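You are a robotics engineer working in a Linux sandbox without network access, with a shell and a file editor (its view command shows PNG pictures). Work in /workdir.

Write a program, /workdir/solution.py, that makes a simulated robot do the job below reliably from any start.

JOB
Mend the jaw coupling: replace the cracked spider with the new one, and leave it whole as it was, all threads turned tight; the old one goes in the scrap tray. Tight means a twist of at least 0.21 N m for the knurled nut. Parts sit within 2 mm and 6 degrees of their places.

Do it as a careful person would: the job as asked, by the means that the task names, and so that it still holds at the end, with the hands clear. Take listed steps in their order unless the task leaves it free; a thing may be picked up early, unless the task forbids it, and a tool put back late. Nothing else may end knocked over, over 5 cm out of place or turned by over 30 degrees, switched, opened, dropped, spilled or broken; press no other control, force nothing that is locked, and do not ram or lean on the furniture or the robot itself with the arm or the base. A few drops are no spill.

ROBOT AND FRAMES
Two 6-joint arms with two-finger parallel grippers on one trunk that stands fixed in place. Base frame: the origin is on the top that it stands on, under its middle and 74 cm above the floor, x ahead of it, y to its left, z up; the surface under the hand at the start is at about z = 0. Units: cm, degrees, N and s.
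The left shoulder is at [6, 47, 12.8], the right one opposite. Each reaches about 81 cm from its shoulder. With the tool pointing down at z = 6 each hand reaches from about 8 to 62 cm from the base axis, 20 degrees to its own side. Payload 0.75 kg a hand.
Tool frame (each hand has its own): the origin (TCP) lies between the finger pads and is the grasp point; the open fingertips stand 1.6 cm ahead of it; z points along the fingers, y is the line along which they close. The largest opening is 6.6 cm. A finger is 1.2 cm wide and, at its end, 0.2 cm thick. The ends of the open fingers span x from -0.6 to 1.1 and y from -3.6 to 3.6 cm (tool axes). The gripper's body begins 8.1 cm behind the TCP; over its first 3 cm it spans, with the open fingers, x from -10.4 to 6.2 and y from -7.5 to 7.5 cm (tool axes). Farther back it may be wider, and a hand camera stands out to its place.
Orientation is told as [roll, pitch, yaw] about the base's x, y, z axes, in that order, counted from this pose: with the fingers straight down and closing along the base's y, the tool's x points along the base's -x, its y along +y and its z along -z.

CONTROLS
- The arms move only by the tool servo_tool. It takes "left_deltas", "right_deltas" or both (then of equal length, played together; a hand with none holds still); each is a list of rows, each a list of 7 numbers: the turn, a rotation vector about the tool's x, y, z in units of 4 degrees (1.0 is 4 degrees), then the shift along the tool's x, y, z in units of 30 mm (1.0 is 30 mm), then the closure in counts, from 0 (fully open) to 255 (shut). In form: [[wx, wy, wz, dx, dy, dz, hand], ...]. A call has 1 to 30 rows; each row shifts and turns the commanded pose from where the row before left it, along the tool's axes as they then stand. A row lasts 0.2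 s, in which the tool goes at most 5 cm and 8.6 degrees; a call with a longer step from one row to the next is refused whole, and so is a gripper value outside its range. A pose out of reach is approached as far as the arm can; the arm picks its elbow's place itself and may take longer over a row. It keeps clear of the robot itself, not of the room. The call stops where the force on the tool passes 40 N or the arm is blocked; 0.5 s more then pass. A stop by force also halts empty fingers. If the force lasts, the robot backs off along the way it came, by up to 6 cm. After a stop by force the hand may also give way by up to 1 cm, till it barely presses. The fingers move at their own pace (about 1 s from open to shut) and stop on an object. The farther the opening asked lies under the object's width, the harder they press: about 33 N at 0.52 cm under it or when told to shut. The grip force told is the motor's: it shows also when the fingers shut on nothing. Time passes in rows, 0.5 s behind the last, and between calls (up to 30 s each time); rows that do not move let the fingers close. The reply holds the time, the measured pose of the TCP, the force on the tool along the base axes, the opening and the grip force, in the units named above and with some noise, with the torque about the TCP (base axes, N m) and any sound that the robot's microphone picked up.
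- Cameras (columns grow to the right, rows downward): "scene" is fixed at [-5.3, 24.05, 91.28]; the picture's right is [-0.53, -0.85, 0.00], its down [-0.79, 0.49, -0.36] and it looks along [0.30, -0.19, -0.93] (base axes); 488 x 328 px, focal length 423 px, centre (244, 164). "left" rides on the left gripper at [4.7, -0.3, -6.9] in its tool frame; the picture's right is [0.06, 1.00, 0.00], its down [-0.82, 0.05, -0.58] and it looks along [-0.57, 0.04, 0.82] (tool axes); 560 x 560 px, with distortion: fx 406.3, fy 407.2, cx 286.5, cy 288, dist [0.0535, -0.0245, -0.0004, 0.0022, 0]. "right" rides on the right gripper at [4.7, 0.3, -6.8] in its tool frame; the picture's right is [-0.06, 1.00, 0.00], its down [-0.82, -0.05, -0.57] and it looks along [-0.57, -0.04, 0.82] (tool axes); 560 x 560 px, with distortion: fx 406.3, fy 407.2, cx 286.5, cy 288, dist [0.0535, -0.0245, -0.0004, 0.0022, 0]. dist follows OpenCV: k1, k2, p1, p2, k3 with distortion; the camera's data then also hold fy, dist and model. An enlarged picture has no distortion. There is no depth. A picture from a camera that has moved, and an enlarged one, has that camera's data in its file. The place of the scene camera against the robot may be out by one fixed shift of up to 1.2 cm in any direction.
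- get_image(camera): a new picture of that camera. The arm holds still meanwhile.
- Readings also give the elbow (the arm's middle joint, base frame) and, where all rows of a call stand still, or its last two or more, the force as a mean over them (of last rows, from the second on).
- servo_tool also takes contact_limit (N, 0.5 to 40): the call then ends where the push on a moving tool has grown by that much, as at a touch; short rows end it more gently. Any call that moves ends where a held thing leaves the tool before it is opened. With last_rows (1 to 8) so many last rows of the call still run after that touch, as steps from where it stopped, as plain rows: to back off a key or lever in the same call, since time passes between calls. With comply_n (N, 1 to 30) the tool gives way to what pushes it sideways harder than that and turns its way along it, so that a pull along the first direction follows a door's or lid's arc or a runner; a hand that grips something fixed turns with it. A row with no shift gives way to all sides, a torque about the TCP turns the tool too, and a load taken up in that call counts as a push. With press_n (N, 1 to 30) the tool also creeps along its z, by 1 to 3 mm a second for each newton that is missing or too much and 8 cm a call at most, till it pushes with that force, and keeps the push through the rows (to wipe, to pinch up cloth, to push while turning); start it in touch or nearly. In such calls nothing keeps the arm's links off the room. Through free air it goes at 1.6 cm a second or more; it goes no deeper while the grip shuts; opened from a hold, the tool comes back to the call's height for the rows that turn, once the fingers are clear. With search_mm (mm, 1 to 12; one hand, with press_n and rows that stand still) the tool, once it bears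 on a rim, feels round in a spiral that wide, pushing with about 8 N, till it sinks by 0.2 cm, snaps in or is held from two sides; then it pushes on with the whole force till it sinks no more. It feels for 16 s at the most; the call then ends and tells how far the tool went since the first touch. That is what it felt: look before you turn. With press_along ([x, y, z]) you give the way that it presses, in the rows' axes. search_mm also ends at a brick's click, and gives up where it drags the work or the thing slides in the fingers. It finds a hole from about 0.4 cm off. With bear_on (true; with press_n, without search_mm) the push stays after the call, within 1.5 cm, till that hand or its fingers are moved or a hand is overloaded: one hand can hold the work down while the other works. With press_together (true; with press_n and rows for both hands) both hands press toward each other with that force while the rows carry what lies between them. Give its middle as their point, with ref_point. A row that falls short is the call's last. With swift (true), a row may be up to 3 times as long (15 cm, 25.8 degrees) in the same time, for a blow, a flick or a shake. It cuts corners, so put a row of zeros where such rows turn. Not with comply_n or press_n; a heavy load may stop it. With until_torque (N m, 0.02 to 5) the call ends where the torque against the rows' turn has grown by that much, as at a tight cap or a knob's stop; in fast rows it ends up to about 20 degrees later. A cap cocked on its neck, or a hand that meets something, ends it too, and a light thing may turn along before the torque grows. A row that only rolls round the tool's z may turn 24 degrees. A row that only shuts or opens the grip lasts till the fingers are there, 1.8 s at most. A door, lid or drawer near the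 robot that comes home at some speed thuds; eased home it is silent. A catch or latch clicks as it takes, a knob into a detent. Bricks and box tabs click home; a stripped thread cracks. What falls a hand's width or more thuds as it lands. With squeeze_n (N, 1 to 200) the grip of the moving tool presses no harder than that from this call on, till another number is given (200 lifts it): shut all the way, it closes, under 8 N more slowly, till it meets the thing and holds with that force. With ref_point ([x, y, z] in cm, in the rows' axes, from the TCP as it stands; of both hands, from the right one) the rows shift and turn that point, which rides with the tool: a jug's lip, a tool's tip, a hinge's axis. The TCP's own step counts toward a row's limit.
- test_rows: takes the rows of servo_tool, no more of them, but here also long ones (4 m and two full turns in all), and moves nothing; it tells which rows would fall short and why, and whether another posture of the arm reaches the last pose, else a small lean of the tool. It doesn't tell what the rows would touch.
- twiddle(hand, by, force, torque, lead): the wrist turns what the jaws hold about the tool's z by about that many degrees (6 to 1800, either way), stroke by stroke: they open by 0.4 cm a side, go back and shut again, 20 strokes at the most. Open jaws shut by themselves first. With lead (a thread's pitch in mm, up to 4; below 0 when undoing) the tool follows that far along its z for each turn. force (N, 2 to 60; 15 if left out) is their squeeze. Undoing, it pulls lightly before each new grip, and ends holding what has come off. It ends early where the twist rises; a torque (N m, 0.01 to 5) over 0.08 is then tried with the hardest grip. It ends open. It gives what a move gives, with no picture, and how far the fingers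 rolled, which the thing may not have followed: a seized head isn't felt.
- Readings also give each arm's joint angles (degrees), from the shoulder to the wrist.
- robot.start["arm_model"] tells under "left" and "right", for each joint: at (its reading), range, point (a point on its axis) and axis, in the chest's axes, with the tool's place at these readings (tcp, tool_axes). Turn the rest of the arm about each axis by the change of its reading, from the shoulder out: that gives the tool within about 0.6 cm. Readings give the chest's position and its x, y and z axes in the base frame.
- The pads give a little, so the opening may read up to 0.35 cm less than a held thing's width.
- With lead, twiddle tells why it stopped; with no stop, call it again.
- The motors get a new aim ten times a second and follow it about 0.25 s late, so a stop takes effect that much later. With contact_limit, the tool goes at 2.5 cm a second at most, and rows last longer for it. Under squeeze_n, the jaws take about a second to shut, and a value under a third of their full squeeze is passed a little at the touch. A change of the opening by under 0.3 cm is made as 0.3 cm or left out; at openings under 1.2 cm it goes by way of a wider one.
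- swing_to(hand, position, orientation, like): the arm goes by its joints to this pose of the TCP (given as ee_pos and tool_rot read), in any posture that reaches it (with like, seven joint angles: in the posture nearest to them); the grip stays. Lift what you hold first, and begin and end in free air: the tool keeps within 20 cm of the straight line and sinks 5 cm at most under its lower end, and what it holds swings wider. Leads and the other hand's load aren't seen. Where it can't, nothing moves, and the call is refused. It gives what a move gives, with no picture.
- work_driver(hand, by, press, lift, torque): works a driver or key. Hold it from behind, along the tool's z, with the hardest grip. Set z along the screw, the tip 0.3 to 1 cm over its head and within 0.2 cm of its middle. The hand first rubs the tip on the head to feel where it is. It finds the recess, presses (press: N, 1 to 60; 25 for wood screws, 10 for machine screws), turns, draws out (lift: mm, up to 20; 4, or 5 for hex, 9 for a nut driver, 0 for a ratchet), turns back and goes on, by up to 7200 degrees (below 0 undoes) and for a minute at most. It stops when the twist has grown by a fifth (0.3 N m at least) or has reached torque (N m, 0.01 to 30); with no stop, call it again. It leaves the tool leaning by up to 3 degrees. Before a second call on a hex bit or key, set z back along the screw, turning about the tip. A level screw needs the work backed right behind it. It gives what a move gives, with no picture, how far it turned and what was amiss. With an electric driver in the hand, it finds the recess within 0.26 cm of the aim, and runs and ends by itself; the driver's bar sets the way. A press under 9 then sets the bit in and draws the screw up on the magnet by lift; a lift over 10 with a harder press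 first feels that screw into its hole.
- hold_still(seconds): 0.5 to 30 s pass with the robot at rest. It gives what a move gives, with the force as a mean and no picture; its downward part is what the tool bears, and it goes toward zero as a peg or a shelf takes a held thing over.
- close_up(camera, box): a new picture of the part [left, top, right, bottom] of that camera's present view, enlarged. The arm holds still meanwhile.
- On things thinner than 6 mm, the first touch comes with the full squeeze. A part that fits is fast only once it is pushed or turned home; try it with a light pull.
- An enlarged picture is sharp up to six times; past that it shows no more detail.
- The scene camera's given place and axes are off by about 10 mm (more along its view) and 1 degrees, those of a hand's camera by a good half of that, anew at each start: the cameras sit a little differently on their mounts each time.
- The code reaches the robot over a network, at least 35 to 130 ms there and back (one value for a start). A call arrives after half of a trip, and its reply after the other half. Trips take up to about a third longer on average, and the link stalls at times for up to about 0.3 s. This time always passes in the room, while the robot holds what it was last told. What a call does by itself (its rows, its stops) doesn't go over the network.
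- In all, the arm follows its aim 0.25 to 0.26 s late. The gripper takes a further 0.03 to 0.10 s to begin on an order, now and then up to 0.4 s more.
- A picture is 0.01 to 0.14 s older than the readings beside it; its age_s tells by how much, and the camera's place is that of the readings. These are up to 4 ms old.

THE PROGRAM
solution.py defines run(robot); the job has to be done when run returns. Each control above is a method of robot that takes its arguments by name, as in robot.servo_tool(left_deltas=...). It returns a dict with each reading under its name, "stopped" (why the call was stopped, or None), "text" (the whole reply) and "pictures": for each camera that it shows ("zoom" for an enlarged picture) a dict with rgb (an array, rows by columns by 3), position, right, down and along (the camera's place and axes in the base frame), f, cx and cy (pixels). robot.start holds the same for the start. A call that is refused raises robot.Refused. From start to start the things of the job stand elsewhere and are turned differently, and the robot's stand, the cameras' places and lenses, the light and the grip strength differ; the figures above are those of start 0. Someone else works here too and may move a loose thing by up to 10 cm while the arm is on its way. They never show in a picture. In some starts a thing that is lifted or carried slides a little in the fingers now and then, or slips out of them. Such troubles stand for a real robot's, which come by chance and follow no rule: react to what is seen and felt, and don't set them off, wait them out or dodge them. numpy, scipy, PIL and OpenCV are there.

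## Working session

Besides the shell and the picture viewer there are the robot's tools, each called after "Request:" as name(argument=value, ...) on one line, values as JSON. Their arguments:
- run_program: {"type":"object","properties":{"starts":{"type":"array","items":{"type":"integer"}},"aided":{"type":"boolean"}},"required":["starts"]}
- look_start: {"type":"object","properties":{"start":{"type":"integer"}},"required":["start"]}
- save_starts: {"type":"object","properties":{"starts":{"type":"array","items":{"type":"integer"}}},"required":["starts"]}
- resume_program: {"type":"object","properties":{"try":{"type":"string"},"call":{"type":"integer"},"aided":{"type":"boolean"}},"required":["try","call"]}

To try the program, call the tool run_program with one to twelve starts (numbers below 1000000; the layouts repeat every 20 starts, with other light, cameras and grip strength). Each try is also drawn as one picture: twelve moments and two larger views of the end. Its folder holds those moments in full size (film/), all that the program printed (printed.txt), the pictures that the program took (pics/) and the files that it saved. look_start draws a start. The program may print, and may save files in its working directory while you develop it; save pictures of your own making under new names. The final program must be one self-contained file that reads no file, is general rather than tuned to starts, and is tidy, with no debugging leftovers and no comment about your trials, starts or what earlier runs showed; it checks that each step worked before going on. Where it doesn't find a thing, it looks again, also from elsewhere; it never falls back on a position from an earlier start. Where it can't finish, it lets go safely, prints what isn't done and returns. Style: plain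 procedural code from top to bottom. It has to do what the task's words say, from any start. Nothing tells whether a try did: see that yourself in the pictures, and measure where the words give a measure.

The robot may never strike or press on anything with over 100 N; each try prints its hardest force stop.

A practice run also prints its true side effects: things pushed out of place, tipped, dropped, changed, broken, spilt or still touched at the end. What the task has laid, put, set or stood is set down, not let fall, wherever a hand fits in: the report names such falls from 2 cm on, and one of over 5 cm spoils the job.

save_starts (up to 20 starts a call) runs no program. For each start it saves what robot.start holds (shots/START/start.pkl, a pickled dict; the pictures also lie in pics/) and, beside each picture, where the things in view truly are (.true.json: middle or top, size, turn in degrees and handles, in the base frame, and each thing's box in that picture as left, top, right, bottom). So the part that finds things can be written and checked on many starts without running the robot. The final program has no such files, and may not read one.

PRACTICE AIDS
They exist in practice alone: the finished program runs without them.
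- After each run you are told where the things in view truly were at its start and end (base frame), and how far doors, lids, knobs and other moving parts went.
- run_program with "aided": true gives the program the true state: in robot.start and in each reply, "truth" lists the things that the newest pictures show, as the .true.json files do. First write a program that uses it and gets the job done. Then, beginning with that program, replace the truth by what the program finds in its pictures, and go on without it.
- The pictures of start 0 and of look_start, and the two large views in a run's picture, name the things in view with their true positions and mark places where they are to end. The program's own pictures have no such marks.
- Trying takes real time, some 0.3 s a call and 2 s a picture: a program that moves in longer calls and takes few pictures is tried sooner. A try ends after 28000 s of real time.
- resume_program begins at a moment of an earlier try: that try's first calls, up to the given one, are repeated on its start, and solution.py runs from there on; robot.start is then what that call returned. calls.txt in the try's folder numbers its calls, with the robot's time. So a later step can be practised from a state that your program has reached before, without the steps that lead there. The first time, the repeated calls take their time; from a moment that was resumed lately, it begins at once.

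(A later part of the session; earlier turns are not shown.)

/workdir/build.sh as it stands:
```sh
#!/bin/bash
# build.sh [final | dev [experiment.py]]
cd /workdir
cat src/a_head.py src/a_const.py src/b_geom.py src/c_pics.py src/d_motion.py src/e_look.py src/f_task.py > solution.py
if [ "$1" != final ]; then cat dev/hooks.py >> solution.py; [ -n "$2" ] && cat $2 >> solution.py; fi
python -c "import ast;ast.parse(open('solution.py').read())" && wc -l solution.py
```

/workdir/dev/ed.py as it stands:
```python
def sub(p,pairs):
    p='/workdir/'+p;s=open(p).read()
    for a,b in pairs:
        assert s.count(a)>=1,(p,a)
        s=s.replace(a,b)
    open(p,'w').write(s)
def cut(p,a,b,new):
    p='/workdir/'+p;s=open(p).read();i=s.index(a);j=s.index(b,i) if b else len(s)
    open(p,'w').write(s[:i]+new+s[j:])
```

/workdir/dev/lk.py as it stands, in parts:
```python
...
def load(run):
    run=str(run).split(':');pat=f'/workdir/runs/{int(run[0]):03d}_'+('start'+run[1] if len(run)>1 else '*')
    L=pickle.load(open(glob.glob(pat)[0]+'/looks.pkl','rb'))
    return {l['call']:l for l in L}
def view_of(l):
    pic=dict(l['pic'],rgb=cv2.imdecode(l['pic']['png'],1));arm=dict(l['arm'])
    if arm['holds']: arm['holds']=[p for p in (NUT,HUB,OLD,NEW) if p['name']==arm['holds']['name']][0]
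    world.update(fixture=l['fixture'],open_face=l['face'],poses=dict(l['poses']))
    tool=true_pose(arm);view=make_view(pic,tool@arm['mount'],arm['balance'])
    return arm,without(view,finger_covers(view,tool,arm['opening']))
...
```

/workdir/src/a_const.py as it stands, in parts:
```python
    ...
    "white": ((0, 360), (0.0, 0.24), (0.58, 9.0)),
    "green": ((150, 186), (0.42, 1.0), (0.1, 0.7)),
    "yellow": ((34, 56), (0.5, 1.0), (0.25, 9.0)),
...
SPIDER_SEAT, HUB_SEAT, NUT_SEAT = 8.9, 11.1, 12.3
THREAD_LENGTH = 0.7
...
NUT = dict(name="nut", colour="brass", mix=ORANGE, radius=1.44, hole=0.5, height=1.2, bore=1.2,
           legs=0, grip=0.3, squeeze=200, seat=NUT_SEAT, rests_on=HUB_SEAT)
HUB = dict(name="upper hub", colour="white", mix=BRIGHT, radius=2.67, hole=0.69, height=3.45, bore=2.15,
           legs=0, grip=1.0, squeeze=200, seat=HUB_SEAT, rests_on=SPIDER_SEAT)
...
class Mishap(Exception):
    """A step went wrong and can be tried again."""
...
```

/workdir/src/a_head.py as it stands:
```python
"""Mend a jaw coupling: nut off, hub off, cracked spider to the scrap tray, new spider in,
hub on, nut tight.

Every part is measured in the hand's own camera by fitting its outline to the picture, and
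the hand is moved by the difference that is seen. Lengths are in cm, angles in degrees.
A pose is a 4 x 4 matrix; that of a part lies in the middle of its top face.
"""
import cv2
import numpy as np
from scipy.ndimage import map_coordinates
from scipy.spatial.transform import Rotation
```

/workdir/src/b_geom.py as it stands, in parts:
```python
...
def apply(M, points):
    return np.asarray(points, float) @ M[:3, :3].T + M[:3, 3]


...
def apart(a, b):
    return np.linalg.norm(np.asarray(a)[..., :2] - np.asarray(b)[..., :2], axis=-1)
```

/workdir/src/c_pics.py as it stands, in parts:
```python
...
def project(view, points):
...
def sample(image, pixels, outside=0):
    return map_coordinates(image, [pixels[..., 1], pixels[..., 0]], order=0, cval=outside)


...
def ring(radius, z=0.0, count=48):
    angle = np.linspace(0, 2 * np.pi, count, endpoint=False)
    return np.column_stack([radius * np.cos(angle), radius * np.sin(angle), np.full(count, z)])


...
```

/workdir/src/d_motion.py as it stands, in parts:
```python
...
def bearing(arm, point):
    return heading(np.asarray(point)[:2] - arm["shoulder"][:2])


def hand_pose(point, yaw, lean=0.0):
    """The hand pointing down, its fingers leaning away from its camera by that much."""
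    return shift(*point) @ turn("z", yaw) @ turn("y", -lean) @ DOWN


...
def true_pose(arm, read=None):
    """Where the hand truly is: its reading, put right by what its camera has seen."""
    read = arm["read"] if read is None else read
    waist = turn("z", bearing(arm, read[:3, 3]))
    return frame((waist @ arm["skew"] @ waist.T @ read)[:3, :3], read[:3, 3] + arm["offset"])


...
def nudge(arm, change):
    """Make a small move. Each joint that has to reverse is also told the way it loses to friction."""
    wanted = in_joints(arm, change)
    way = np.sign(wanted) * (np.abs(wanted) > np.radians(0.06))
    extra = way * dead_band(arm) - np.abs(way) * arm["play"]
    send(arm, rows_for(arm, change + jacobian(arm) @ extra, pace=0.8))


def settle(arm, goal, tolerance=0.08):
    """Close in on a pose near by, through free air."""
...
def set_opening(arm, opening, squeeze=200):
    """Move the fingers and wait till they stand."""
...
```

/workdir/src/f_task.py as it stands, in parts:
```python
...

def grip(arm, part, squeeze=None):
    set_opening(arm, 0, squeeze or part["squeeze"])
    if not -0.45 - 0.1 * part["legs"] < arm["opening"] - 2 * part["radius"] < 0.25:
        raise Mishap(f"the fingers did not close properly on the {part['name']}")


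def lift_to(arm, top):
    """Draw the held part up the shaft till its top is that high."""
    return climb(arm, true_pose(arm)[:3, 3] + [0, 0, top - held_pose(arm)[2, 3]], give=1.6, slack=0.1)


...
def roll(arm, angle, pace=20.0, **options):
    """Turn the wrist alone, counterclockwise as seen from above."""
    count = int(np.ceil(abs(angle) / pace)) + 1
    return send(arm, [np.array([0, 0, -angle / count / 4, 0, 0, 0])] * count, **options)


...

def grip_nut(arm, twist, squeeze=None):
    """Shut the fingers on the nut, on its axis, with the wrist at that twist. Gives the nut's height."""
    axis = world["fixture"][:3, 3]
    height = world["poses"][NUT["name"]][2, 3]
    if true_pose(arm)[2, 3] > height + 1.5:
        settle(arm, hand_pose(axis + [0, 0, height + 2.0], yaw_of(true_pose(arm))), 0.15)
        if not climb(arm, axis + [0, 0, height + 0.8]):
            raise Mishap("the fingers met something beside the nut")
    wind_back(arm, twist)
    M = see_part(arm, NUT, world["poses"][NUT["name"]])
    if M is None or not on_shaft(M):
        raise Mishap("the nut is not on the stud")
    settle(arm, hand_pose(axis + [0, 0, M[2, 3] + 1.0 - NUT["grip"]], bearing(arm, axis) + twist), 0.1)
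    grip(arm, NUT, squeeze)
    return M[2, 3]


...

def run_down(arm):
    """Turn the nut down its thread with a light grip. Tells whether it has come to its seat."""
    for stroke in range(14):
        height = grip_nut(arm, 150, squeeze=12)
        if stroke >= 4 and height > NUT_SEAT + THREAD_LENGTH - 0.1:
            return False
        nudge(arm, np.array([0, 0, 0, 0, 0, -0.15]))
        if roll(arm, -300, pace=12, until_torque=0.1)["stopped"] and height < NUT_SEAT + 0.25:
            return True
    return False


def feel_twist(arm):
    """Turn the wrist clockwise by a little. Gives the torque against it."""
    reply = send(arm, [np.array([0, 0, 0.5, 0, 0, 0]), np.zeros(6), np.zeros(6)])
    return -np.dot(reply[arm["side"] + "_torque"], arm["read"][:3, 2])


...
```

View /workdir/pics/t.png

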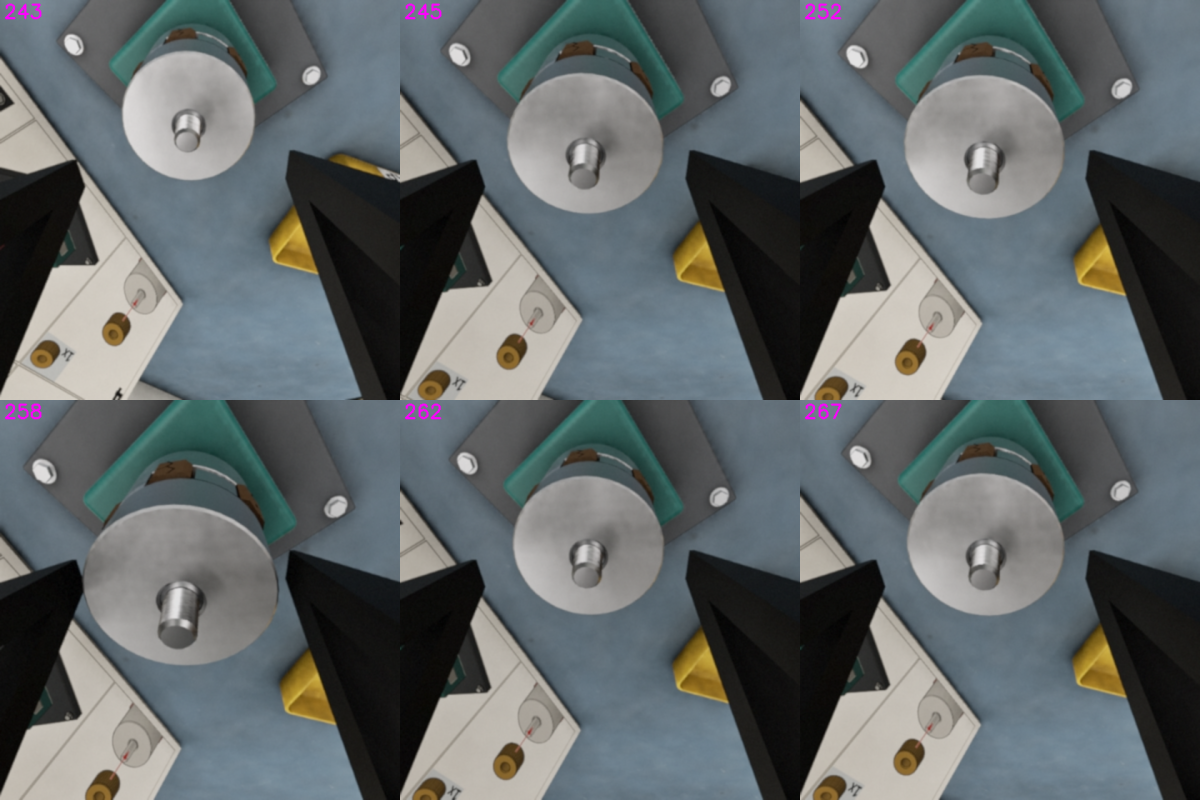

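```bash
cd /workdir && cat > dev/hubstat.py <<'E'
exec(open('dev/lk.py').read().split("if __name__")[0])
for run in ('17:0','17:1'):
    L=load(run)
    for c,l in L.items():
        if l['fixture'] is None or c<150 or c%3: continue
        t=[t for t in l['truth'] or [] if t['name']=='upper coupling hub']
        if not t or abs(t[0]['centre'][2]-9.4)>0.1: continue
        arm,v=view_of(l)
        if apart(true_pose(arm)[:3,3],l['fixture'][:3,3])>3: continue
        def st(P):
            uv=project(v,apply(l['fixture'],P));ok=sample(v['blind'],uv,1)==0
            h=np.stack([sample(v['hsv'][...,k],uv) for k in range(3)],1)[ok]
            return np.percentile(h[:,1:],[10,50,90],axis=0).T.round(2).tolist() if len(h) else None
        print(run,c,'hub',st(ring(2.1,11.1)),'plate',st(ring(5.5,0.8)),'table',st(ring(11,0)))
E
python dev/hubstat.py | cut -c1-220 | awk 'NR%2==0'
```

```text
17:0 189 hub [[0.04, 0.05, 0.05], [0.58, 0.69, 0.8]] plate [[0.01, 0.04, 0.05], [0.22, 0.28, 0.63]] table [[0.05, 0.06, 0.23], [0.44, 0.52, 0.77]]
17:0 480 hub [[0.06, 0.08, 0.78], [0.35, 0.63, 0.78]] plate [[0.01, 0.06, 0.79], [0.22, 0.29, 0.78]] table [[0.18, 0.21, 0.66], [0.42, 0.51, 0.77]]
17:0 570 hub [[0.08, 0.16, 0.91], [0.22, 0.45, 0.6]] plate [[0.01, 0.02, 0.71], [0.22, 0.28, 0.53]] table [[0.19, 0.22, 0.9], [0.23, 0.46, 0.5]]
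17:1 162 hub [[0.02, 0.03, 0.04], [0.53, 0.64, 0.76]] plate [[0.01, 0.03, 0.39], [0.22, 0.36, 0.69]] table [[0.22, 0.23, 0.25], [0.4, 0.42, 0.45]]
17:1 174 hub [[0.02, 0.03, 0.04], [0.53, 0.61, 0.73]] plate [[0.01, 0.03, 0.43], [0.21, 0.37, 0.68]] table [[0.22, 0.24, 0.24], [0.37, 0.4, 0.42]]
17:1 183 hub [[0.02, 0.03, 0.04], [0.46, 0.52, 0.68]] plate [[0.01, 0.03, 0.44], [0.2, 0.32, 0.54]] table [[0.02, 0.23, 0.25], [0.38, 0.41, 0.64]]
17:1 195 hub [[0.02, 0.03, 0.04], [0.52, 0.59, 0.75]] plate [[0.01, 0.03, 0.37], [0.23, 0.36, 0.61]] table [[0.03, 0.23, 0.25], [0.42, 0.45, 0.67]]
17:1 237 hub [[0.02, 0.03, 0.04], [0.53, 0.63, 0.76]] plate [[0.01, 0.02, 0.38], [0.22, 0.32, 0.69]] table [[0.22, 0.23, 0.24], [0.39, 0.41, 0.44]]
17:1 249 hub [[0.02, 0.03, 0.03], [0.54, 0.62, 0.75]] plate [[0.01, 0.03, 0.42], [0.21, 0.33, 0.68]] table [[0.22, 0.24, 0.25], [0.38, 0.4, 0.42]]
17:1 258 hub [[0.03, 0.03, 0.05], [0.37, 0.47, 0.58]] plate [[0.01, 0.03, 0.45], [0.21, 0.31, 0.48]] table [[0.03, 0.05, 0.25], [0.38, 0.41, 0.54]]
17:1 267 hub [[0.02, 0.03, 0.04], [0.46, 0.51, 0.67]] plate [[0.01, 0.03, 0.52], [0.21, 0.33, 0.55]] table [[0.02, 0.23, 0.25], [0.38, 0.41, 0.62]]
```

```bash
cd /workdir && python - <<'E'
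exec(open('dev/ed.py').read())
sub('src/a_const.py',[('''    "green":''','''    "steel": ((0, 360), (0.0, 0.14), (0.4, 9.0)),
    "green":'''),('HUB = dict(name="upper hub", colour="white"','HUB = dict(name="upper hub", colour="steel"')])
cut('src/f_task.py','def grip(arm','def lift_to','''def grip(arm, part):
    set_opening(arm, 0, part["squeeze"])
    if not -0.45 - 0.1 * part["legs"] < arm["opening"] - 2 * part["radius"] < 0.25:
        raise Mishap(f"the fingers did not close properly on the {part['name']}")


''')
sub('src/f_task.py',[("def grip_nut(arm, twist, squeeze=None):","def grip_nut(arm, twist):"),("    grip(arm, NUT, squeeze)\n","    grip(arm, NUT)\n"),
("""    settle(arm, hand_pose(axis + [0, 0, M[2, 3] + 1.0 - NUT["grip"]], bearing(arm, axis) + twist), 0.1)
""","""    level = max(M[2, 3] - 0.3, NUT_SEAT) + 1.0 - NUT["grip"]
    settle(arm, hand_pose(axis + [0, 0, level], bearing(arm, axis) + twist), 0.1)
""")])
cut('src/f_task.py','def run_down','def feel_twist','''def run_down(arm):
    """Turn the nut down its thread, slowly near the end. Tells whether it has come to its seat."""
    for stroke in range(14):
        height = grip_nut(arm, 150)
        near = height < NUT_SEAT + 0.2
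        if stroke >= 4 and height > NUT_SEAT + THREAD_LENGTH - 0.1:
            return False
        nudge(arm, np.array([0, 0, 0, 0, 0, -0.15]))
        if roll(arm, -300, pace=5 if near else 12, until_torque=0.12)["stopped"] and near:
            return True
    return False


''')
E
./build.sh dev
```

```text
1431 solution.py
```

Request:
run_program(starts=[1,2,3,4,5,6,7,9,10,11,12,18], aided=true)

```text
start 1: the program ran to its end; ended at 743 s after 607 calls; force stops 0; side effects: none; picture: runs/018_start1/film.png
truly, at the start (base frame, cm): new spider middle [19.8, -20.6, 0.8], turned 111.0 degrees; upper coupling hub middle [34.0, -5.0, 9.4], turned -90.0 degrees; knurled nut middle [34.0, -5.0, 11.7], turned -90.0 degrees; cracked spider middle [34.0, -5.0, 8.2], turned -90.0 degrees; scrap top [30.7, 17.1, 0.4], turned -59.0 degrees; scrap tray middle [30.7, 17.1, 1.5], turned -59.0 degrees; leaflet middle [57.0, -5.9, 13.3], turned -108.0 degrees
truly, at the end (base frame, cm): new spider middle [34.0, -5.1, 8.2], turned -28.0 degrees; upper coupling hub middle [34.0, -5.0, 9.4], turned -86.0 degrees; knurled nut middle [34.0, -5.0, 11.7], turned 88.0 degrees; cracked spider middle [30.1, 17.7, 1.2], turned -31.0 degrees; scrap top [30.2, 17.1, 0.4], turned -59.0 degrees; scrap tray middle [30.2, 17.1, 1.5], turned -59.0 degrees
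 at [33.72 -4.24 12.94]
[547 651s]  fit_fixture -> q 0.94/1 [33.76 -4.28 12.58] yaw 2.1 tilt 0.1
[547 651s]  see_part -> nut q 0.92/1 [33.82 -4.3  12.53] yaw 1.5 tilt 3.2 TRUE [34.0, -5.0, 11.9] 27.0 0
[551 655s]  settle -> n=4 [-0.06  0.05  0.05] [-0.3 -0.1  0.3]
[553 657s]  grip_nut -> 12.53 op 2.8
[555 664s]  roll -> -300 q6 149.6 op 2.8 T [0.12, -0.18, 0.04] F [-1.8, -2.7, 0.0] at [33.78 -4.35 12.89]
[558 669s]  fit_fixture -> q 0.97/1 [33.87 -4.34 12.59] yaw 2.3 tilt 0.3
[558 669s]  see_part -> nut q 0.92/1 [33.76 -4.33 12.41] yaw 1.5 tilt 2.9 TRUE [34.0, -5.0, 11.8] 87.0 0
[563 674s]  settle -> n=5 [ 0.02 -0.02  0.  ] [-0.1 -0.1  0. ]
[565 676s]  grip_nut -> 12.41 op 2.8
[569 692s]  roll -> -300 q6 149.3 op 2.8 T [-0.03, -0.09, 0.04] F [3.1, 3.2, -0.9] at [33.71 -4.29 12.91]
[572 697s]  fit_fixture -> q 0.96/1 [33.78 -4.31 12.62] yaw 2.2 tilt 0.1
[572 697s]  see_part -> nut q 0.92/1 [33.75 -4.32 12.3 ] yaw 1.5 tilt 2.5 TRUE [34.0, -5.0, 11.7] 147.0 0
[574 699s]  settle -> n=2 [-0.02  0.07 -0.05] [ 0.  -0.1  0.5]
[576 701s]  grip_nut -> 12.30 op 2.8
[578 705s]  !! servo_tool stopped in row 14 (right hand): the torque grew by the amount asked; the commanded pose is now the measured one ['stopped in row 14 (right hand): the torque grew by the amount asked; the commanded pose is now the measured one']
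[578 705s]  roll -> -300 q6 -93.2 op 2.8 T [0.07, -0.06, -0.32] F [-0.7, -0.2, -0.3] at [33.75 -4.35 13.01]
[578 705s] tighten CKPT
[581 709s]  feel_twist -> 0.01 op 4.72
[582 710s]  feel_twist -> 0.07 op 4.72
[583 711s]  feel_twist -> 0.01 op 4.72
[584 712s]  feel_twist -> 0.00 op 4.72
[587 714s]  fit_fixture -> q 0.93/1 [33.77 -4.37 12.61] yaw 1.8 tilt 0.1
[587 714s]  see_part -> nut q 0.91/1 [33.76 -4.27 12.26] yaw 1.5 tilt 1.0 TRUE [34.0, -5.0, 11.7] 89.0 0
[587 714s]  settle -> n=0 [-0.07 -0.06  0.06] [ 0.2 -0.4  0.2]
[589 717s]  grip_nut -> 12.26 op 2.84
[590 718s]  feel_twist -> 0.55 op 2.84
[591 720s]  feel_twist -> 0.46 op 2.84
[595 725s] hover_over nut
[597 726s]  fit_fixture -> q 0.97/1 [33.76 -4.33 12.67] yaw 2.0 tilt 0.2
[597 726s]  see_part -> nut q 0.97/1 [33.82 -4.28 12.22] yaw 1.5 tilt 0.9 TRUE [34.0, -5.0, 11.7] 88.0 0
[597 726s] hover_over -> right yaw 57 lean 2
[597 726s] hover_over cracked spider
[602 735s]  see_part -> cracked spider q 0.82/46 [29.59 18.38  1.92] yaw 60.3 tilt 0.6 TRUE [30.1, 17.7, 1.2] -31.0 0
[602 735s] hover_over -> left yaw -30 lean 0
The coupling is mended. The nut took a twist of 0.48 N m.
[607 743s] end; cpu 10

start 2: the program ran to its end; ended at 783 s after 637 calls; force stops 0; side effects: none; picture: runs/018_start2/film.png
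truly, at the start (base frame, cm): new spider middle [25.8, -16.7, 0.8], turned -57.0 degrees; upper coupling hub middle [34.0, -5.0, 9.4], turned -90.0 degrees; knurled nut middle [34.0, -5.0, 11.7], turned -90.0 degrees; cracked spider middle [34.0, -5.0, 8.2], turned -90.0 degrees; scrap top [41.2, 16.7, 0.4], turned -94.0 degrees; leaflet middle [59.6, -16.1, 13.3], turned -104.0 degrees; scrap tray middle [41.2, 16.7, 1.5], turned -94.0 degrees
truly, at the end (base frame, cm): upper coupling hub middle [34.0, -5.0, 9.4], turned -87.0 degrees; knurled nut middle [34.0, -5.0, 11.7], turned 150.0 degrees; cracked spider middle [40.3, 17.1, 1.2], turned 16.0 degrees; scrap top [40.9, 16.2, 0.4], turned -94.0 degrees; scrap tray middle [40.9, 16.2, 1.5], turned -94.0 degrees
42 12.99]
[581 691s]  fit_fixture -> q 0.94/1 [33.72 -4.41 12.6 ] yaw -1.2 tilt 0.1
[581 691s]  see_part -> nut q 0.86/1 [33.67 -4.38 12.54] yaw -1.3 tilt 0.3 TRUE [34.0, -5.0, 11.9] 91.0 0
[584 694s]  settle -> n=3 [-0.03 -0.03  0.01] [ 0.5 -0.2  0.2]
[586 696s]  grip_nut -> 12.54 op 2.83
[588 704s]  roll -> -300 q6 149.0 op 2.83 T [0.06, 0.2, 0.08] F [3.2, 2.4, -0.4] at [33.69 -4.26 12.93]
[591 709s]  fit_fixture -> q 0.93/1 [33.68 -4.33 12.6 ] yaw -1.2 tilt 0.1
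[591 709s]  see_part -> nut q 0.89/1 [33.67 -4.39 12.44] yaw -1.3 tilt 0.4 TRUE [34.0, -5.0, 11.8] 151.0 0
[592 710s]  settle -> n=1 [-0.01  0.05 -0.02] [ 0.1 -0.  -0.3]
[594 712s]  grip_nut -> 12.44 op 2.83
[598 729s]  roll -> -300 q6 148.6 op 2.83 T [0.01, -0.28, 0.08] F [0.8, 2.9, 0.6] at [33.68 -4.42 12.97]
[601 734s]  fit_fixture -> q 0.96/1 [33.7  -4.39 12.58] yaw -1.1 tilt 0.0
[601 734s]  see_part -> nut q 0.90/1 [33.66 -4.39 12.33] yaw -1.3 tilt 0.3 TRUE [34.0, -5.0, 11.7] -149.0 0
[604 737s]  settle -> n=3 [-0.05  0.02  0.02] [ 0.3 -0.   0.4]
[606 739s]  grip_nut -> 12.33 op 2.83
[608 743s]  !! servo_tool stopped in row 14 (right hand): the torque grew by the amount asked; the commanded pose is now the measured one ['stopped in row 14 (right hand): the torque grew by the amount asked; the commanded pose is now the measured one']
[608 743s]  roll -> -300 q6 -93.2 op 2.83 T [0.02, -0.04, -0.27] F [-0.1, 1.4, 0.1] at [33.72 -4.37 12.96]
[608 743s] tighten CKPT
[611 747s]  feel_twist -> -0.00 op 4.72
[612 748s]  feel_twist -> 0.01 op 4.72
[613 749s]  feel_twist -> -0.01 op 4.72
[614 751s]  feel_twist -> 0.04 op 4.72
[617 753s]  fit_fixture -> q 0.97/1 [33.71 -4.38 12.63] yaw -1.2 tilt 0.3
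[617 753s]  see_part -> nut q 0.98/1 [33.68 -4.35 12.31] yaw -1.3 tilt 0.2 TRUE [34.0, -5.0, 11.7] 152.0 0
[617 753s]  settle -> n=0 [ 0.01 -0.04  0.04] [ 0.3 -0.3  0.4]
[619 755s]  grip_nut -> 12.31 op 2.83
[620 756s]  feel_twist -> 0.55 op 2.83
[621 758s]  feel_twist -> 0.55 op 2.83
[625 763s] hover_over nut
[627 764s]  fit_fixture -> q 0.92/1 [33.67 -4.38 12.64] yaw -1.2 tilt 0.2
[627 764s]  see_part -> nut q 0.97/1 [33.71 -4.35 12.28] yaw -1.3 tilt 0.2 TRUE [34.0, -5.0, 11.7] 150.0 0
[627 764s] hover_over -> right yaw 57 lean 2
[627 764s] hover_over cracked spider
[632 774s]  see_part -> cracked spider q 0.83/88 [40.06 17.7   1.97] yaw 44.5 tilt 1.7 TRUE [40.3, 17.1, 1.2] 16.0 0
[632 774s] hover_over -> left yaw -46 lean 0
The coupling is mended. The nut took a twist of 0.54 N m.
[637 783s] end; cpu 11

start 3: the program ran to its end; ended at 748 s after 600 calls; force stops 2, the hardest at 51 N; side effects: none; picture: runs/018_start3/film.png
truly, at the start (base frame, cm): new spider middle [20.4, -11.6, 0.8], turned 135.0 degrees; upper coupling hub middle [29.0, 0.0, 9.4], turned -90.0 degrees; knurled nut middle [29.0, 0.0, 11.7], turned -90.0 degrees; cracked spider middle [29.0, 0.0, 8.2], turned -90.0 degrees; scrap top [29.2, 16.4, 0.4], turned -92.0 degrees; scrap tray middle [29.2, 16.4, 1.5], turned -92.0 degrees; leaflet middle [53.9, 5.5, 13.3], turned -100.0 degrees
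truly, at the end (base frame, cm): upper coupling hub middle [29.0, 0.0, 9.4], turned -85.0 degrees; knurled nut middle [29.0, 0.0, 11.7], turned 118.0 degrees; cracked spider middle [28.7, 17.2, 1.2], turned -32.0 degrees; scrap top [28.9, 16.9, 0.4], turned -94.0 degrees; scrap tray middle [28.9, 16.9, 1.5], turned -94.0 degrees
re -> q 0.93/1 [28.5   0.01 12.63] yaw 1.3 tilt 0.2
[532 644s]  see_part -> nut q 0.98/1 [28.46  0.1  12.47] yaw 11.2 tilt 1.0 TRUE [29.0, 0.0, 11.9] 71.0 0
[538 649s]  settle -> n=6 [-0.04  0.04 -0.12] [ 0.1  0.2 -0.3]
[540 652s]  grip_nut -> 12.47 op 2.88
[544 668s]  roll -> -300 q6 -150.6 op 2.86 T [0.12, -0.13, 0.05] F [1.1, 0.7, 1.3] at [28.63  0.05 13.01]
[547 673s]  fit_fixture -> q 0.92/1 [28.44  0.03 12.63] yaw 1.1 tilt 0.1
[547 673s]  see_part -> nut q 1.00/1 [28.48  0.13 12.38] yaw 11.2 tilt 1.0 TRUE [29.0, 0.0, 11.8] 136.0 0
[551 676s]  settle -> n=4 [ 0.08 -0.04 -0.01] [-0.7 -0.4 -0.1]
[553 679s]  grip_nut -> 12.38 op 2.86
[557 695s]  roll -> -300 q6 -151.2 op 2.83 T [0.06, -0.19, 0.05] F [-0.8, 0.9, -0.1] at [28.57  0.1  12.77]
[560 700s]  fit_fixture -> q 0.93/1 [28.54  0.03 12.6 ] yaw 0.8 tilt 0.1
[560 700s]  see_part -> nut q 1.00/1 [28.47  0.09 12.28] yaw 11.2 tilt 1.0 TRUE [29.0, 0.0, 11.7] -158.0 0
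[566 706s]  settle -> n=6 [ 0.04  0.09 -0.01] [-0.1  0.1 -0.4]
[568 708s]  grip_nut -> 12.28 op 2.82
[570 714s]  !! servo_tool stopped in row 18 (left hand): the torque grew by the amount asked; the commanded pose is now the measured one ['stops so far: 2, the hardest at 51 N', 'stopped in row 18 (left hand): the torque grew by the amount asked; the commanded pose is now the measured one']
[570 714s]  roll -> -300 q6 67.1 op 2.82 T [0.16, 0.06, -0.28] F [0.6, -0.6, -0.1] at [28.13  0.18 12.97]
[570 714s] tighten CKPT
[573 717s]  feel_twist -> 0.03 op 4.72
[574 718s]  feel_twist -> 0.05 op 4.72
[575 720s]  feel_twist -> 0.04 op 4.72
[576 721s]  feel_twist -> 0.01 op 4.72
[579 723s]  fit_fixture -> q 0.92/1 [28.41  0.21 12.58] yaw 0.9 tilt 0.4
[579 723s]  see_part -> nut q 1.00/1 [28.52  0.04 12.26] yaw 11.2 tilt 0.2 TRUE [29.0, 0.0, 11.7] 121.0 0
[582 726s]  settle -> n=3 [-0.01 -0.06 -0.09] [-0.3 -0.3  0.6]
[584 728s]  grip_nut -> 12.26 op 2.86
[585 729s]  feel_twist -> 0.36 op 2.86
[586 730s]  feel_twist -> 0.43 op 2.86
[590 736s] hover_over nut
[592 736s]  fit_fixture -> q 1.00/1 [28.59  0.08 12.46] yaw 1.0 tilt 0.1
[592 736s]  see_part -> nut q 0.99/1 [28.47 -0.01 12.21] yaw 11.2 tilt 0.5 TRUE [29.0, 0.0, 11.7] 118.0 0
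[592 736s] hover_over -> left yaw -64 lean 5
[592 736s] hover_over cracked spider
[595 740s]  see_part -> cracked spider q 0.81/88 [28.04 17.21  1.99] yaw 58.3 tilt 0.6 TRUE [28.7, 17.2, 1.2] -32.0 0
[595 740s] hover_over -> left yaw -32 lean 0
The coupling is mended. The nut took a twist of 0.36 N m.
[600 748s] end; cpu 12

start 4: the program ran to its end; ended at 365 s after 338 calls; force stops 0; side effects: none; picture: runs/018_start4/film.png
truly, at the start (base frame, cm): new spider middle [22.8, -13.6, 0.8], turned 95.0 degrees; upper coupling hub middle [19.0, 0.0, 9.4], turned -90.0 degrees; knurled nut middle [19.0, 0.0, 11.7], turned -90.0 degrees; cracked spider middle [19.0, 0.0, 8.2], turned -90.0 degrees; scrap top [23.3, 24.4, 0.4], turned -62.0 degrees; leaflet middle [47.6, -3.9, 13.3], turned -82.0 degrees; scrap tray middle [23.3, 24.4, 1.5], turned -62.0 degrees
truly, at the end (base frame, cm): new spider middle [22.8, -13.6, 0.8], turned 95.0 degrees; upper coupling hub middle [19.0, 0.0, 9.4], turned -95.0 degrees; knurled nut middle [14.0, -13.9, 0.6], turned -144.0 degrees; cracked spider middle [19.0, 0.0, 8.2], turned -93.0 degrees; scrap top [23.3, 24.4, 0.4], turned -62.0 degrees; scrap tray middle [23.3, 24.4, 1.5], turned -62.0 degrees
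.03 -0.08 -0.04] [-0.3 -0.1 -0.2]
[300 329s]   fit_fixture -> q 0.86/1 [19.   -0.19 12.63] yaw 2.9 tilt 0.0
[300 329s]   see_part -> upper hub q 0.83/70 None TRUE [19.0, 0.0, 9.4] -95.0 0
Trying again: the upper hub is no longer where it was.
[302 331s] take_off CKPT
[302 331s]  hover_over upper hub
[304 332s]   fit_fixture -> q 0.86/1 [18.99 -0.24 12.62] yaw 2.9 tilt 0.1
[304 332s]   see_part -> upper hub q 0.89/1 [18.96 -0.27 11.2 ] yaw 2.9 tilt 0.6 TRUE [19.0, 0.0, 9.4] -95.0 0
[304 332s]  hover_over -> right yaw 75 lean 0
[304 332s]  pick_up upper hub
[306 334s]   settle -> n=2 [-0.06 -0.15 -0.17] [-0.5 -0.  -0.1]
[307 334s]   fit_fixture -> q 0.88/1 [18.93 -0.23 12.59] yaw 2.9 tilt 0.0
[307 334s]   see_part -> upper hub q 0.91/1 [18.96 -0.27 11.21] yaw 2.9 tilt 0.7 TRUE [19.0, 0.0, 9.4] -95.0 0
[308 335s]   settle -> n=1 [-0.03  0.07  0.01] [-0.7 -0.1 -0.1]
[311 338s]   climb -> True n=3 to [19.01 -0.07 11.21] at [18.99 -0.21 10.98]
[317 343s]   settle -> n=6 [ 0.03 -0.01 -0.07] [0.2 0.1 0. ]
[318 343s]   fit_fixture -> q 0.83/1 [18.99 -0.21 12.59] yaw 2.9 tilt 0.0
[318 343s]   see_part -> upper hub q 0.88/84 None TRUE [19.0, 0.0, 9.4] -95.0 0
Trying again: the upper hub is no longer where it was.
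[320 346s] take_off CKPT
[320 346s]  hover_over upper hub
[322 347s]   fit_fixture -> q 0.87/1 [18.96 -0.23 12.65] yaw 2.8 tilt 0.1
[322 347s]   see_part -> upper hub q 0.92/1 [18.96 -0.26 11.2 ] yaw 2.9 tilt 0.6 TRUE [19.0, 0.0, 9.4] -95.0 0
[322 347s]  hover_over -> right yaw 75 lean 0
[322 347s]  pick_up upper hub
[324 349s]   settle -> n=2 [ 0.02 -0.02 -0.28] [-0.6  0.1 -0.1]
[325 349s]   fit_fixture -> q 0.89/1 [18.98 -0.27 12.57] yaw 2.9 tilt 0.0
[325 349s]   see_part -> upper hub q 0.94/1 [18.96 -0.26 11.21] yaw 2.9 tilt 0.6 TRUE [19.0, 0.0, 9.4] -95.0 0
[325 349s]   settle -> n=0 [-0.   -0.03  0.  ] [-0.7  0.  -0.1]
[329 353s]   climb -> True n=4 to [19.02 -0.07 11.21] at [19.03 -0.25 11.07]
[331 354s]   settle -> n=2 [ 0.1  -0.02  0.  ] [ 0.3 -0.4  0. ]
[332 354s]   fit_fixture -> q 0.85/1 [18.94 -0.17 12.59] yaw 2.9 tilt 0.1
[332 354s]   see_part -> upper hub q 0.84/70 None TRUE [19.0, 0.0, 9.4] -95.0 0
Trying again: the upper hub is no longer where it was.
Stopped: it did not work in many tries. Not done: take off the upper hub; put the cracked spider in the scrap tray; put in the new spider; put back the upper hub; put back the nut and turn it tight; make sure that the cracked spider lies in the tray; draw the hands clear.
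[338 365s] end; cpu 12

start 5: the program ran to its end; ended at 815 s after 685 calls; force stops 0; side effects: none; picture: runs/018_start5/film.png
truly, at the start (base frame, cm): new spider middle [46.4, -29.9, 0.8], turned -101.0 degrees; upper coupling hub middle [34.0, -5.0, 9.4], turned -90.0 degrees; knurled nut middle [34.0, -5.0, 11.7], turned -90.0 degrees; cracked spider middle [34.0, -5.0, 8.2], turned -90.0 degrees; scrap top [25.8, 18.9, 0.4], turned -107.0 degrees; scrap tray middle [25.8, 18.9, 1.5], turned -107.0 degrees; leaflet middle [57.9, 4.9, 13.3], turned -71.0 degrees
truly, at the end (base frame, cm): new spider middle [34.0, -5.0, 8.2], turned -87.0 degrees; upper coupling hub middle [34.0, -5.0, 9.4], turned -85.0 degrees; knurled nut middle [34.0, -5.0, 11.7], turned 158.0 degrees; cracked spider middle [25.7, 20.1, 1.2], turned -64.0 degrees; scrap top [26.1, 19.3, 0.4], turned -106.0 degrees; scrap tray middle [26.1, 19.3, 1.5], turned -106.0 degrees
9
[619 741s]  feel_twist -> 0.21 op 2.89
[620 742s]  feel_twist -> 0.26 op 2.89
[621 743s]  feel_twist -> 0.26 op 2.89
[622 744s]  feel_twist -> 0.16 op 2.86
[623 745s]  feel_twist -> 0.20 op 2.86
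[627 750s] hover_over nut
[629 751s]  fit_fixture -> q 0.91/1 [34.01 -3.94 12.66] yaw 1.8 tilt 0.4
[629 751s]  see_part -> nut q 0.96/1 [34.13 -3.87 12.17] yaw 12.2 tilt 0.4 TRUE [34.0, -5.0, 11.7] 158.0 0
[629 751s] hover_over -> right yaw 57 lean 4
[629 751s] run_down CKPT
[630 753s]  settle -> n=1 [-0.05  0.03  0.01] [ 0.1 -0.1  0.1]
[633 755s]  climb -> True n=3 to [34.09 -3.94 12.97] at [34.18 -4.   12.81]
[636 759s]  fit_fixture -> q 0.96/1 [34.2  -3.95 12.5 ] yaw 2.8 tilt 0.6
[636 759s]  see_part -> nut q 1.00/1 [34.01 -3.96 12.25] yaw 12.2 tilt 0.6 TRUE [34.0, -5.0, 11.7] 158.0 0
[642 764s]  settle -> n=6 [-0.02 -0.18 -0.22] [ 0.3  0.2 -0.2]
[644 766s]  grip_nut -> 12.25 op 2.89
[646 768s]  !! servo_tool stopped in row 2 (right hand): the torque grew by the amount asked; the commanded pose is now the measured one ['stops so far: 2', 'stopped in row 2 (right hand): the torque grew by the amount asked; the commanded pose is now the measured one']
[646 768s]  roll -> -300 q6 -149.0 op 2.82 T [-0.08, 0.06, -0.18] F [2.0, 3.5, -0.9] at [34.34 -3.76 13.25]
[646 768s] tighten CKPT
[649 772s]  feel_twist -> 0.02 op 4.73
[650 774s]  feel_twist -> 0.02 op 4.73
[651 775s]  feel_twist -> -0.00 op 4.73
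[652 776s]  feel_twist -> 0.04 op 4.73
[655 778s]  fit_fixture -> q 0.83/1 [34.07 -3.99 12.63] yaw 1.4 tilt 0.4
[655 778s]  see_part -> nut q 1.00/1 [34.02 -3.87 12.23] yaw 12.2 tilt 0.7 TRUE [34.0, -5.0, 11.7] 158.0 0
[661 783s]  settle -> n=6 [ 0.03 -0.09 -0.01] [ 0.4 -0.2  0.1]
[663 785s]  grip_nut -> 12.23 op 2.89
[664 786s]  feel_twist -> 0.33 op 2.89
[665 787s]  feel_twist -> 0.32 op 2.89
[666 788s]  feel_twist -> 0.28 op 2.89
[667 790s]  feel_twist -> 0.25 op 2.89
[668 791s]  feel_twist -> 0.21 op 2.86
[669 792s]  feel_twist -> 0.15 op 2.86
[673 797s] hover_over nut
[675 798s]  fit_fixture -> q 0.91/1 [34.02 -3.91 12.64] yaw 1.8 tilt 0.3
[675 798s]  see_part -> nut q 1.00/1 [34.12 -3.87 12.17] yaw 12.2 tilt 0.4 TRUE [34.0, -5.0, 11.7] 158.0 0
[675 798s] hover_over -> right yaw 57 lean 4
[675 798s] hover_over cracked spider
[680 808s]  see_part -> cracked spider q 0.91/88 [25.31 20.9   1.89] yaw 30.2 tilt 0.3 TRUE [25.7, 20.1, 1.2] -64.0 0
[680 808s] hover_over -> left yaw -60 lean 0
The coupling is mended. The nut took a twist of 0.30 N m.
[685 815s] end; cpu 13

start 6: the program ran to its end; ended at 460 s after 357 calls; force stops 0; side effects: none; picture: runs/018_start6/film.png
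truly, at the start (base frame, cm): new spider middle [15.5, -22.0, 0.8], turned 64.0 degrees; upper coupling hub middle [29.0, -10.0, 9.4], turned -90.0 degrees; knurled nut middle [29.0, -10.0, 11.7], turned -90.0 degrees; cracked spider middle [29.0, -10.0, 8.2], turned -90.0 degrees; scrap top [27.8, 8.1, 0.4], turned -68.0 degrees; leaflet middle [55.4, -2.2, 13.3], turned -105.0 degrees; scrap tray middle [27.8, 8.1, 1.5], turned -68.0 degrees
truly, at the end (base frame, cm): new spider middle [15.5, -22.2, 2.7], turned -176.0 degrees; upper coupling hub middle [15.4, -5.5, 1.7], turned -75.0 degrees; knurled nut middle [29.4, -24.4, 0.6], turned 116.0 degrees; cracked spider middle [28.0, 8.5, 1.2], turned -45.0 degrees; scrap top [27.9, 8.4, 0.4], turned -67.0 degrees; scrap tray middle [27.9, 8.4, 1.5], turned -67.0 degrees
21] at [28.26  8.28  5.75] yaw 164.7 tilt 1.3 TRUE [27.8, 8.9, 5.1] -44.0 1
[260 319s]   settle -> n=2 [-0.07  0.06  0.07] [-0.8 -0.9  0.2]
[268 327s]   climb -> False n=8 to [28.41  7.76  1.12] at [28.51  7.94  2.75] part [28.54  8.04  1.53] yaw 164.6 tilt 1.2
[272 332s] hover_over cracked spider
[277 344s]  see_part -> cracked spider q 0.88/88 [28.7   8.09  2.  ] yaw 164.5 tilt 0.4 TRUE [28.0, 8.5, 1.2] -45.0 0
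[277 344s] hover_over -> left yaw -46 lean 0
[280 347s] put_on CKPT
[280 347s]  hover_over new spider
[285 357s]   see_part -> new spider q 1.00/2 [ 16.14 -22.72   1.6 ] yaw 33.9 tilt 0.5 TRUE [15.5, -22.0, 0.8] 64.0 0
[287 359s]   see_part -> new spider q 1.00/1 [ 16.09 -22.71   1.59] yaw 34.0 tilt 0.7 TRUE [15.5, -22.0, 0.8] 64.0 0
[287 359s]  hover_over -> right yaw 64 lean 0
[287 359s]  pick_up new spider
[290 363s]   settle -> n=3 [-0.01 -0.03  0.04] [-0.2 -0.1  0.6]
[291 363s]   see_part -> new spider q 1.00/1 [ 16.09 -22.66   1.6 ] yaw 34.2 tilt 0.7 TRUE [15.5, -22.0, 0.8] 64.0 0
[291 363s]   settle -> n=0 [0.03 0.03 0.  ] [-0.1 -0.1  0.7]
[294 366s]   climb -> True n=3 to [ 16.18 -22.48   2.05] at [ 16.2  -22.51   2.1 ]
[298 369s]   settle -> n=4 [-0.08  0.05  0.02] [ 0.1 -0.3 -0.2]
[299 369s]   see_part -> new spider q 1.00/1 [ 16.08 -22.66   1.59] yaw 34.3 tilt 0.7 TRUE [15.5, -22.0, 0.8] 64.0 0
[302 374s]  pick_up -> opening 5.19
[302 374s]  put_on_shaft CKPT
[303 376s]   !! servo_tool None ['heard: thud']
[304 377s]   !! servo_tool stopped in row 1 (right hand): the held thing left the tool; the commanded pose is now the measured one ['stopped in row 1 (right hand): the held thing left the tool; the commanded pose is now the measured one']
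[305 379s]   !! hold_still None []
Trying again: the new spider slipped out of the fingers.
[306 381s] put_on CKPT
[306 381s]  hover_over new spider
[308 382s]   see_part -> new spider q 0.23/90 None TRUE [15.5, -22.2, 2.7] -176.0 90
[314 392s]   see_part -> new spider q 0.32/90 None TRUE [15.5, -22.2, 2.7] -176.0 90
[320 402s]   see_part -> new spider q 0.26/90 None TRUE [15.5, -22.2, 2.7] -176.0 90
[338 429s]   see_part -> new spider q 0.29/90 None TRUE [15.5, -22.2, 2.7] -176.0 90
[346 442s]   see_part -> new spider q 0.29/90 None TRUE [15.5, -22.2, 2.7] -176.0 90
Stopped: the new spider is nowhere to be seen. Not done: put in the new spider; put back the upper hub; put back the nut and turn it tight; make sure that the cracked spider lies in the tray; draw the hands clear.
[357 460s] end; cpu 11

start 7: the program ran to its end; ended at 757 s after 602 calls; force stops 0; side effects: none; picture: runs/018_start7/film.png
truly, at the start (base frame, cm): new spider middle [26.0, -16.6, 0.8], turned -153.0 degrees; upper coupling hub middle [34.0, -5.0, 9.4], turned -90.0 degrees; knurled nut middle [34.0, -5.0, 11.7], turned -90.0 degrees; cracked spider middle [34.0, -5.0, 8.2], turned -90.0 degrees; scrap top [24.4, 17.9, 0.4], turned -74.0 degrees; scrap tray middle [24.4, 17.9, 1.5], turned -74.0 degrees; leaflet middle [59.5, -7.9, 13.3], turned -81.0 degrees
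truly, at the end (base frame, cm): upper coupling hub middle [34.0, -5.0, 9.4], turned -85.0 degrees; knurled nut middle [34.0, -5.0, 11.7], turned 135.0 degrees; cracked spider middle [23.9, 18.4, 1.2], turned 21.0 degrees; scrap top [23.9, 18.0, 0.4], turned -75.0 degrees; scrap tray middle [23.9, 18.0, 1.5], turned -75.0 degrees
] 88.0 0
[541 661s]  settle -> n=1 [ 0.05 -0.02  0.1 ] [ 0.3 -0.1 -0.1]
[543 663s]  grip_nut -> 12.55 op 2.83
[545 670s]  roll -> -300 q6 151.4 op 2.83 T [0.05, 0.21, 0.07] F [-1.0, -3.0, 1.7] at [34.85 -6.53 12.78]
[548 675s]  fit_fixture -> q 0.97/1 [34.89 -6.61 12.57] yaw -2.2 tilt 0.0
[548 675s]  see_part -> nut q 0.89/1 [34.85 -6.6  12.43] yaw -2.6 tilt 0.2 TRUE [34.0, -5.0, 11.8] 148.0 0
[552 679s]  settle -> n=4 [-0.01  0.01  0.02] [ 0.3 -0.3 -0.4]
[554 682s]  grip_nut -> 12.43 op 2.8
[558 697s]  roll -> -300 q6 150.3 op 2.8 T [0.09, -0.16, 0.08] F [2.7, 5.8, 0.1] at [34.85 -6.52 12.9 ]
[561 702s]  fit_fixture -> q 0.94/1 [34.9  -6.57 12.61] yaw -2.2 tilt 0.1
[561 702s]  see_part -> nut q 0.94/1 [34.85 -6.59 12.35] yaw -2.6 tilt 0.3 TRUE [34.0, -5.0, 11.7] -152.0 0
[563 704s]  settle -> n=2 [-0.04 -0.02 -0.06] [-0.3  0.1 -0.2]
[565 706s]  grip_nut -> 12.35 op 2.83
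[567 711s]  !! servo_tool stopped in row 17 (right hand): the torque grew by the amount asked; the commanded pose is now the measured one ['stopped in row 17 (right hand): the torque grew by the amount asked; the commanded pose is now the measured one']
[567 711s]  roll -> -300 q6 -76.7 op 2.83 T [-0.04, 0.0, -0.4] F [0.4, 0.9, 0.8] at [34.77 -6.53 13.03]
[567 711s] tighten CKPT
[570 715s]  feel_twist -> 0.04 op 4.7
[571 716s]  feel_twist -> 0.02 op 4.7
[572 717s]  feel_twist -> 0.01 op 4.7
[573 718s]  feel_twist -> 0.05 op 4.7
[576 720s]  fit_fixture -> q 0.98/1 [34.81 -6.64 12.59] yaw -2.2 tilt 0.2
[576 720s]  see_part -> nut q 0.94/1 [34.87 -6.56 12.31] yaw -2.6 tilt 0.3 TRUE [34.0, -5.0, 11.7] 135.0 0
[577 722s]  settle -> n=1 [ 0.   -0.    0.03] [0.  0.2 0.3]
[579 724s]  grip_nut -> 12.31 op 2.88
[580 725s]  feel_twist -> 0.19 op 2.88
[581 726s]  feel_twist -> 0.22 op 2.86
[582 728s]  feel_twist -> 0.18 op 2.86
[583 729s]  feel_twist -> 0.07 op 2.83
[584 730s]  feel_twist -> 0.16 op 2.83
[585 732s]  feel_twist -> 0.28 op 2.8
[586 733s]  feel_twist -> 0.47 op 2.83
[590 738s] hover_over nut
[592 739s]  fit_fixture -> q 0.96/1 [34.86 -6.51 12.6 ] yaw -2.5 tilt 0.2
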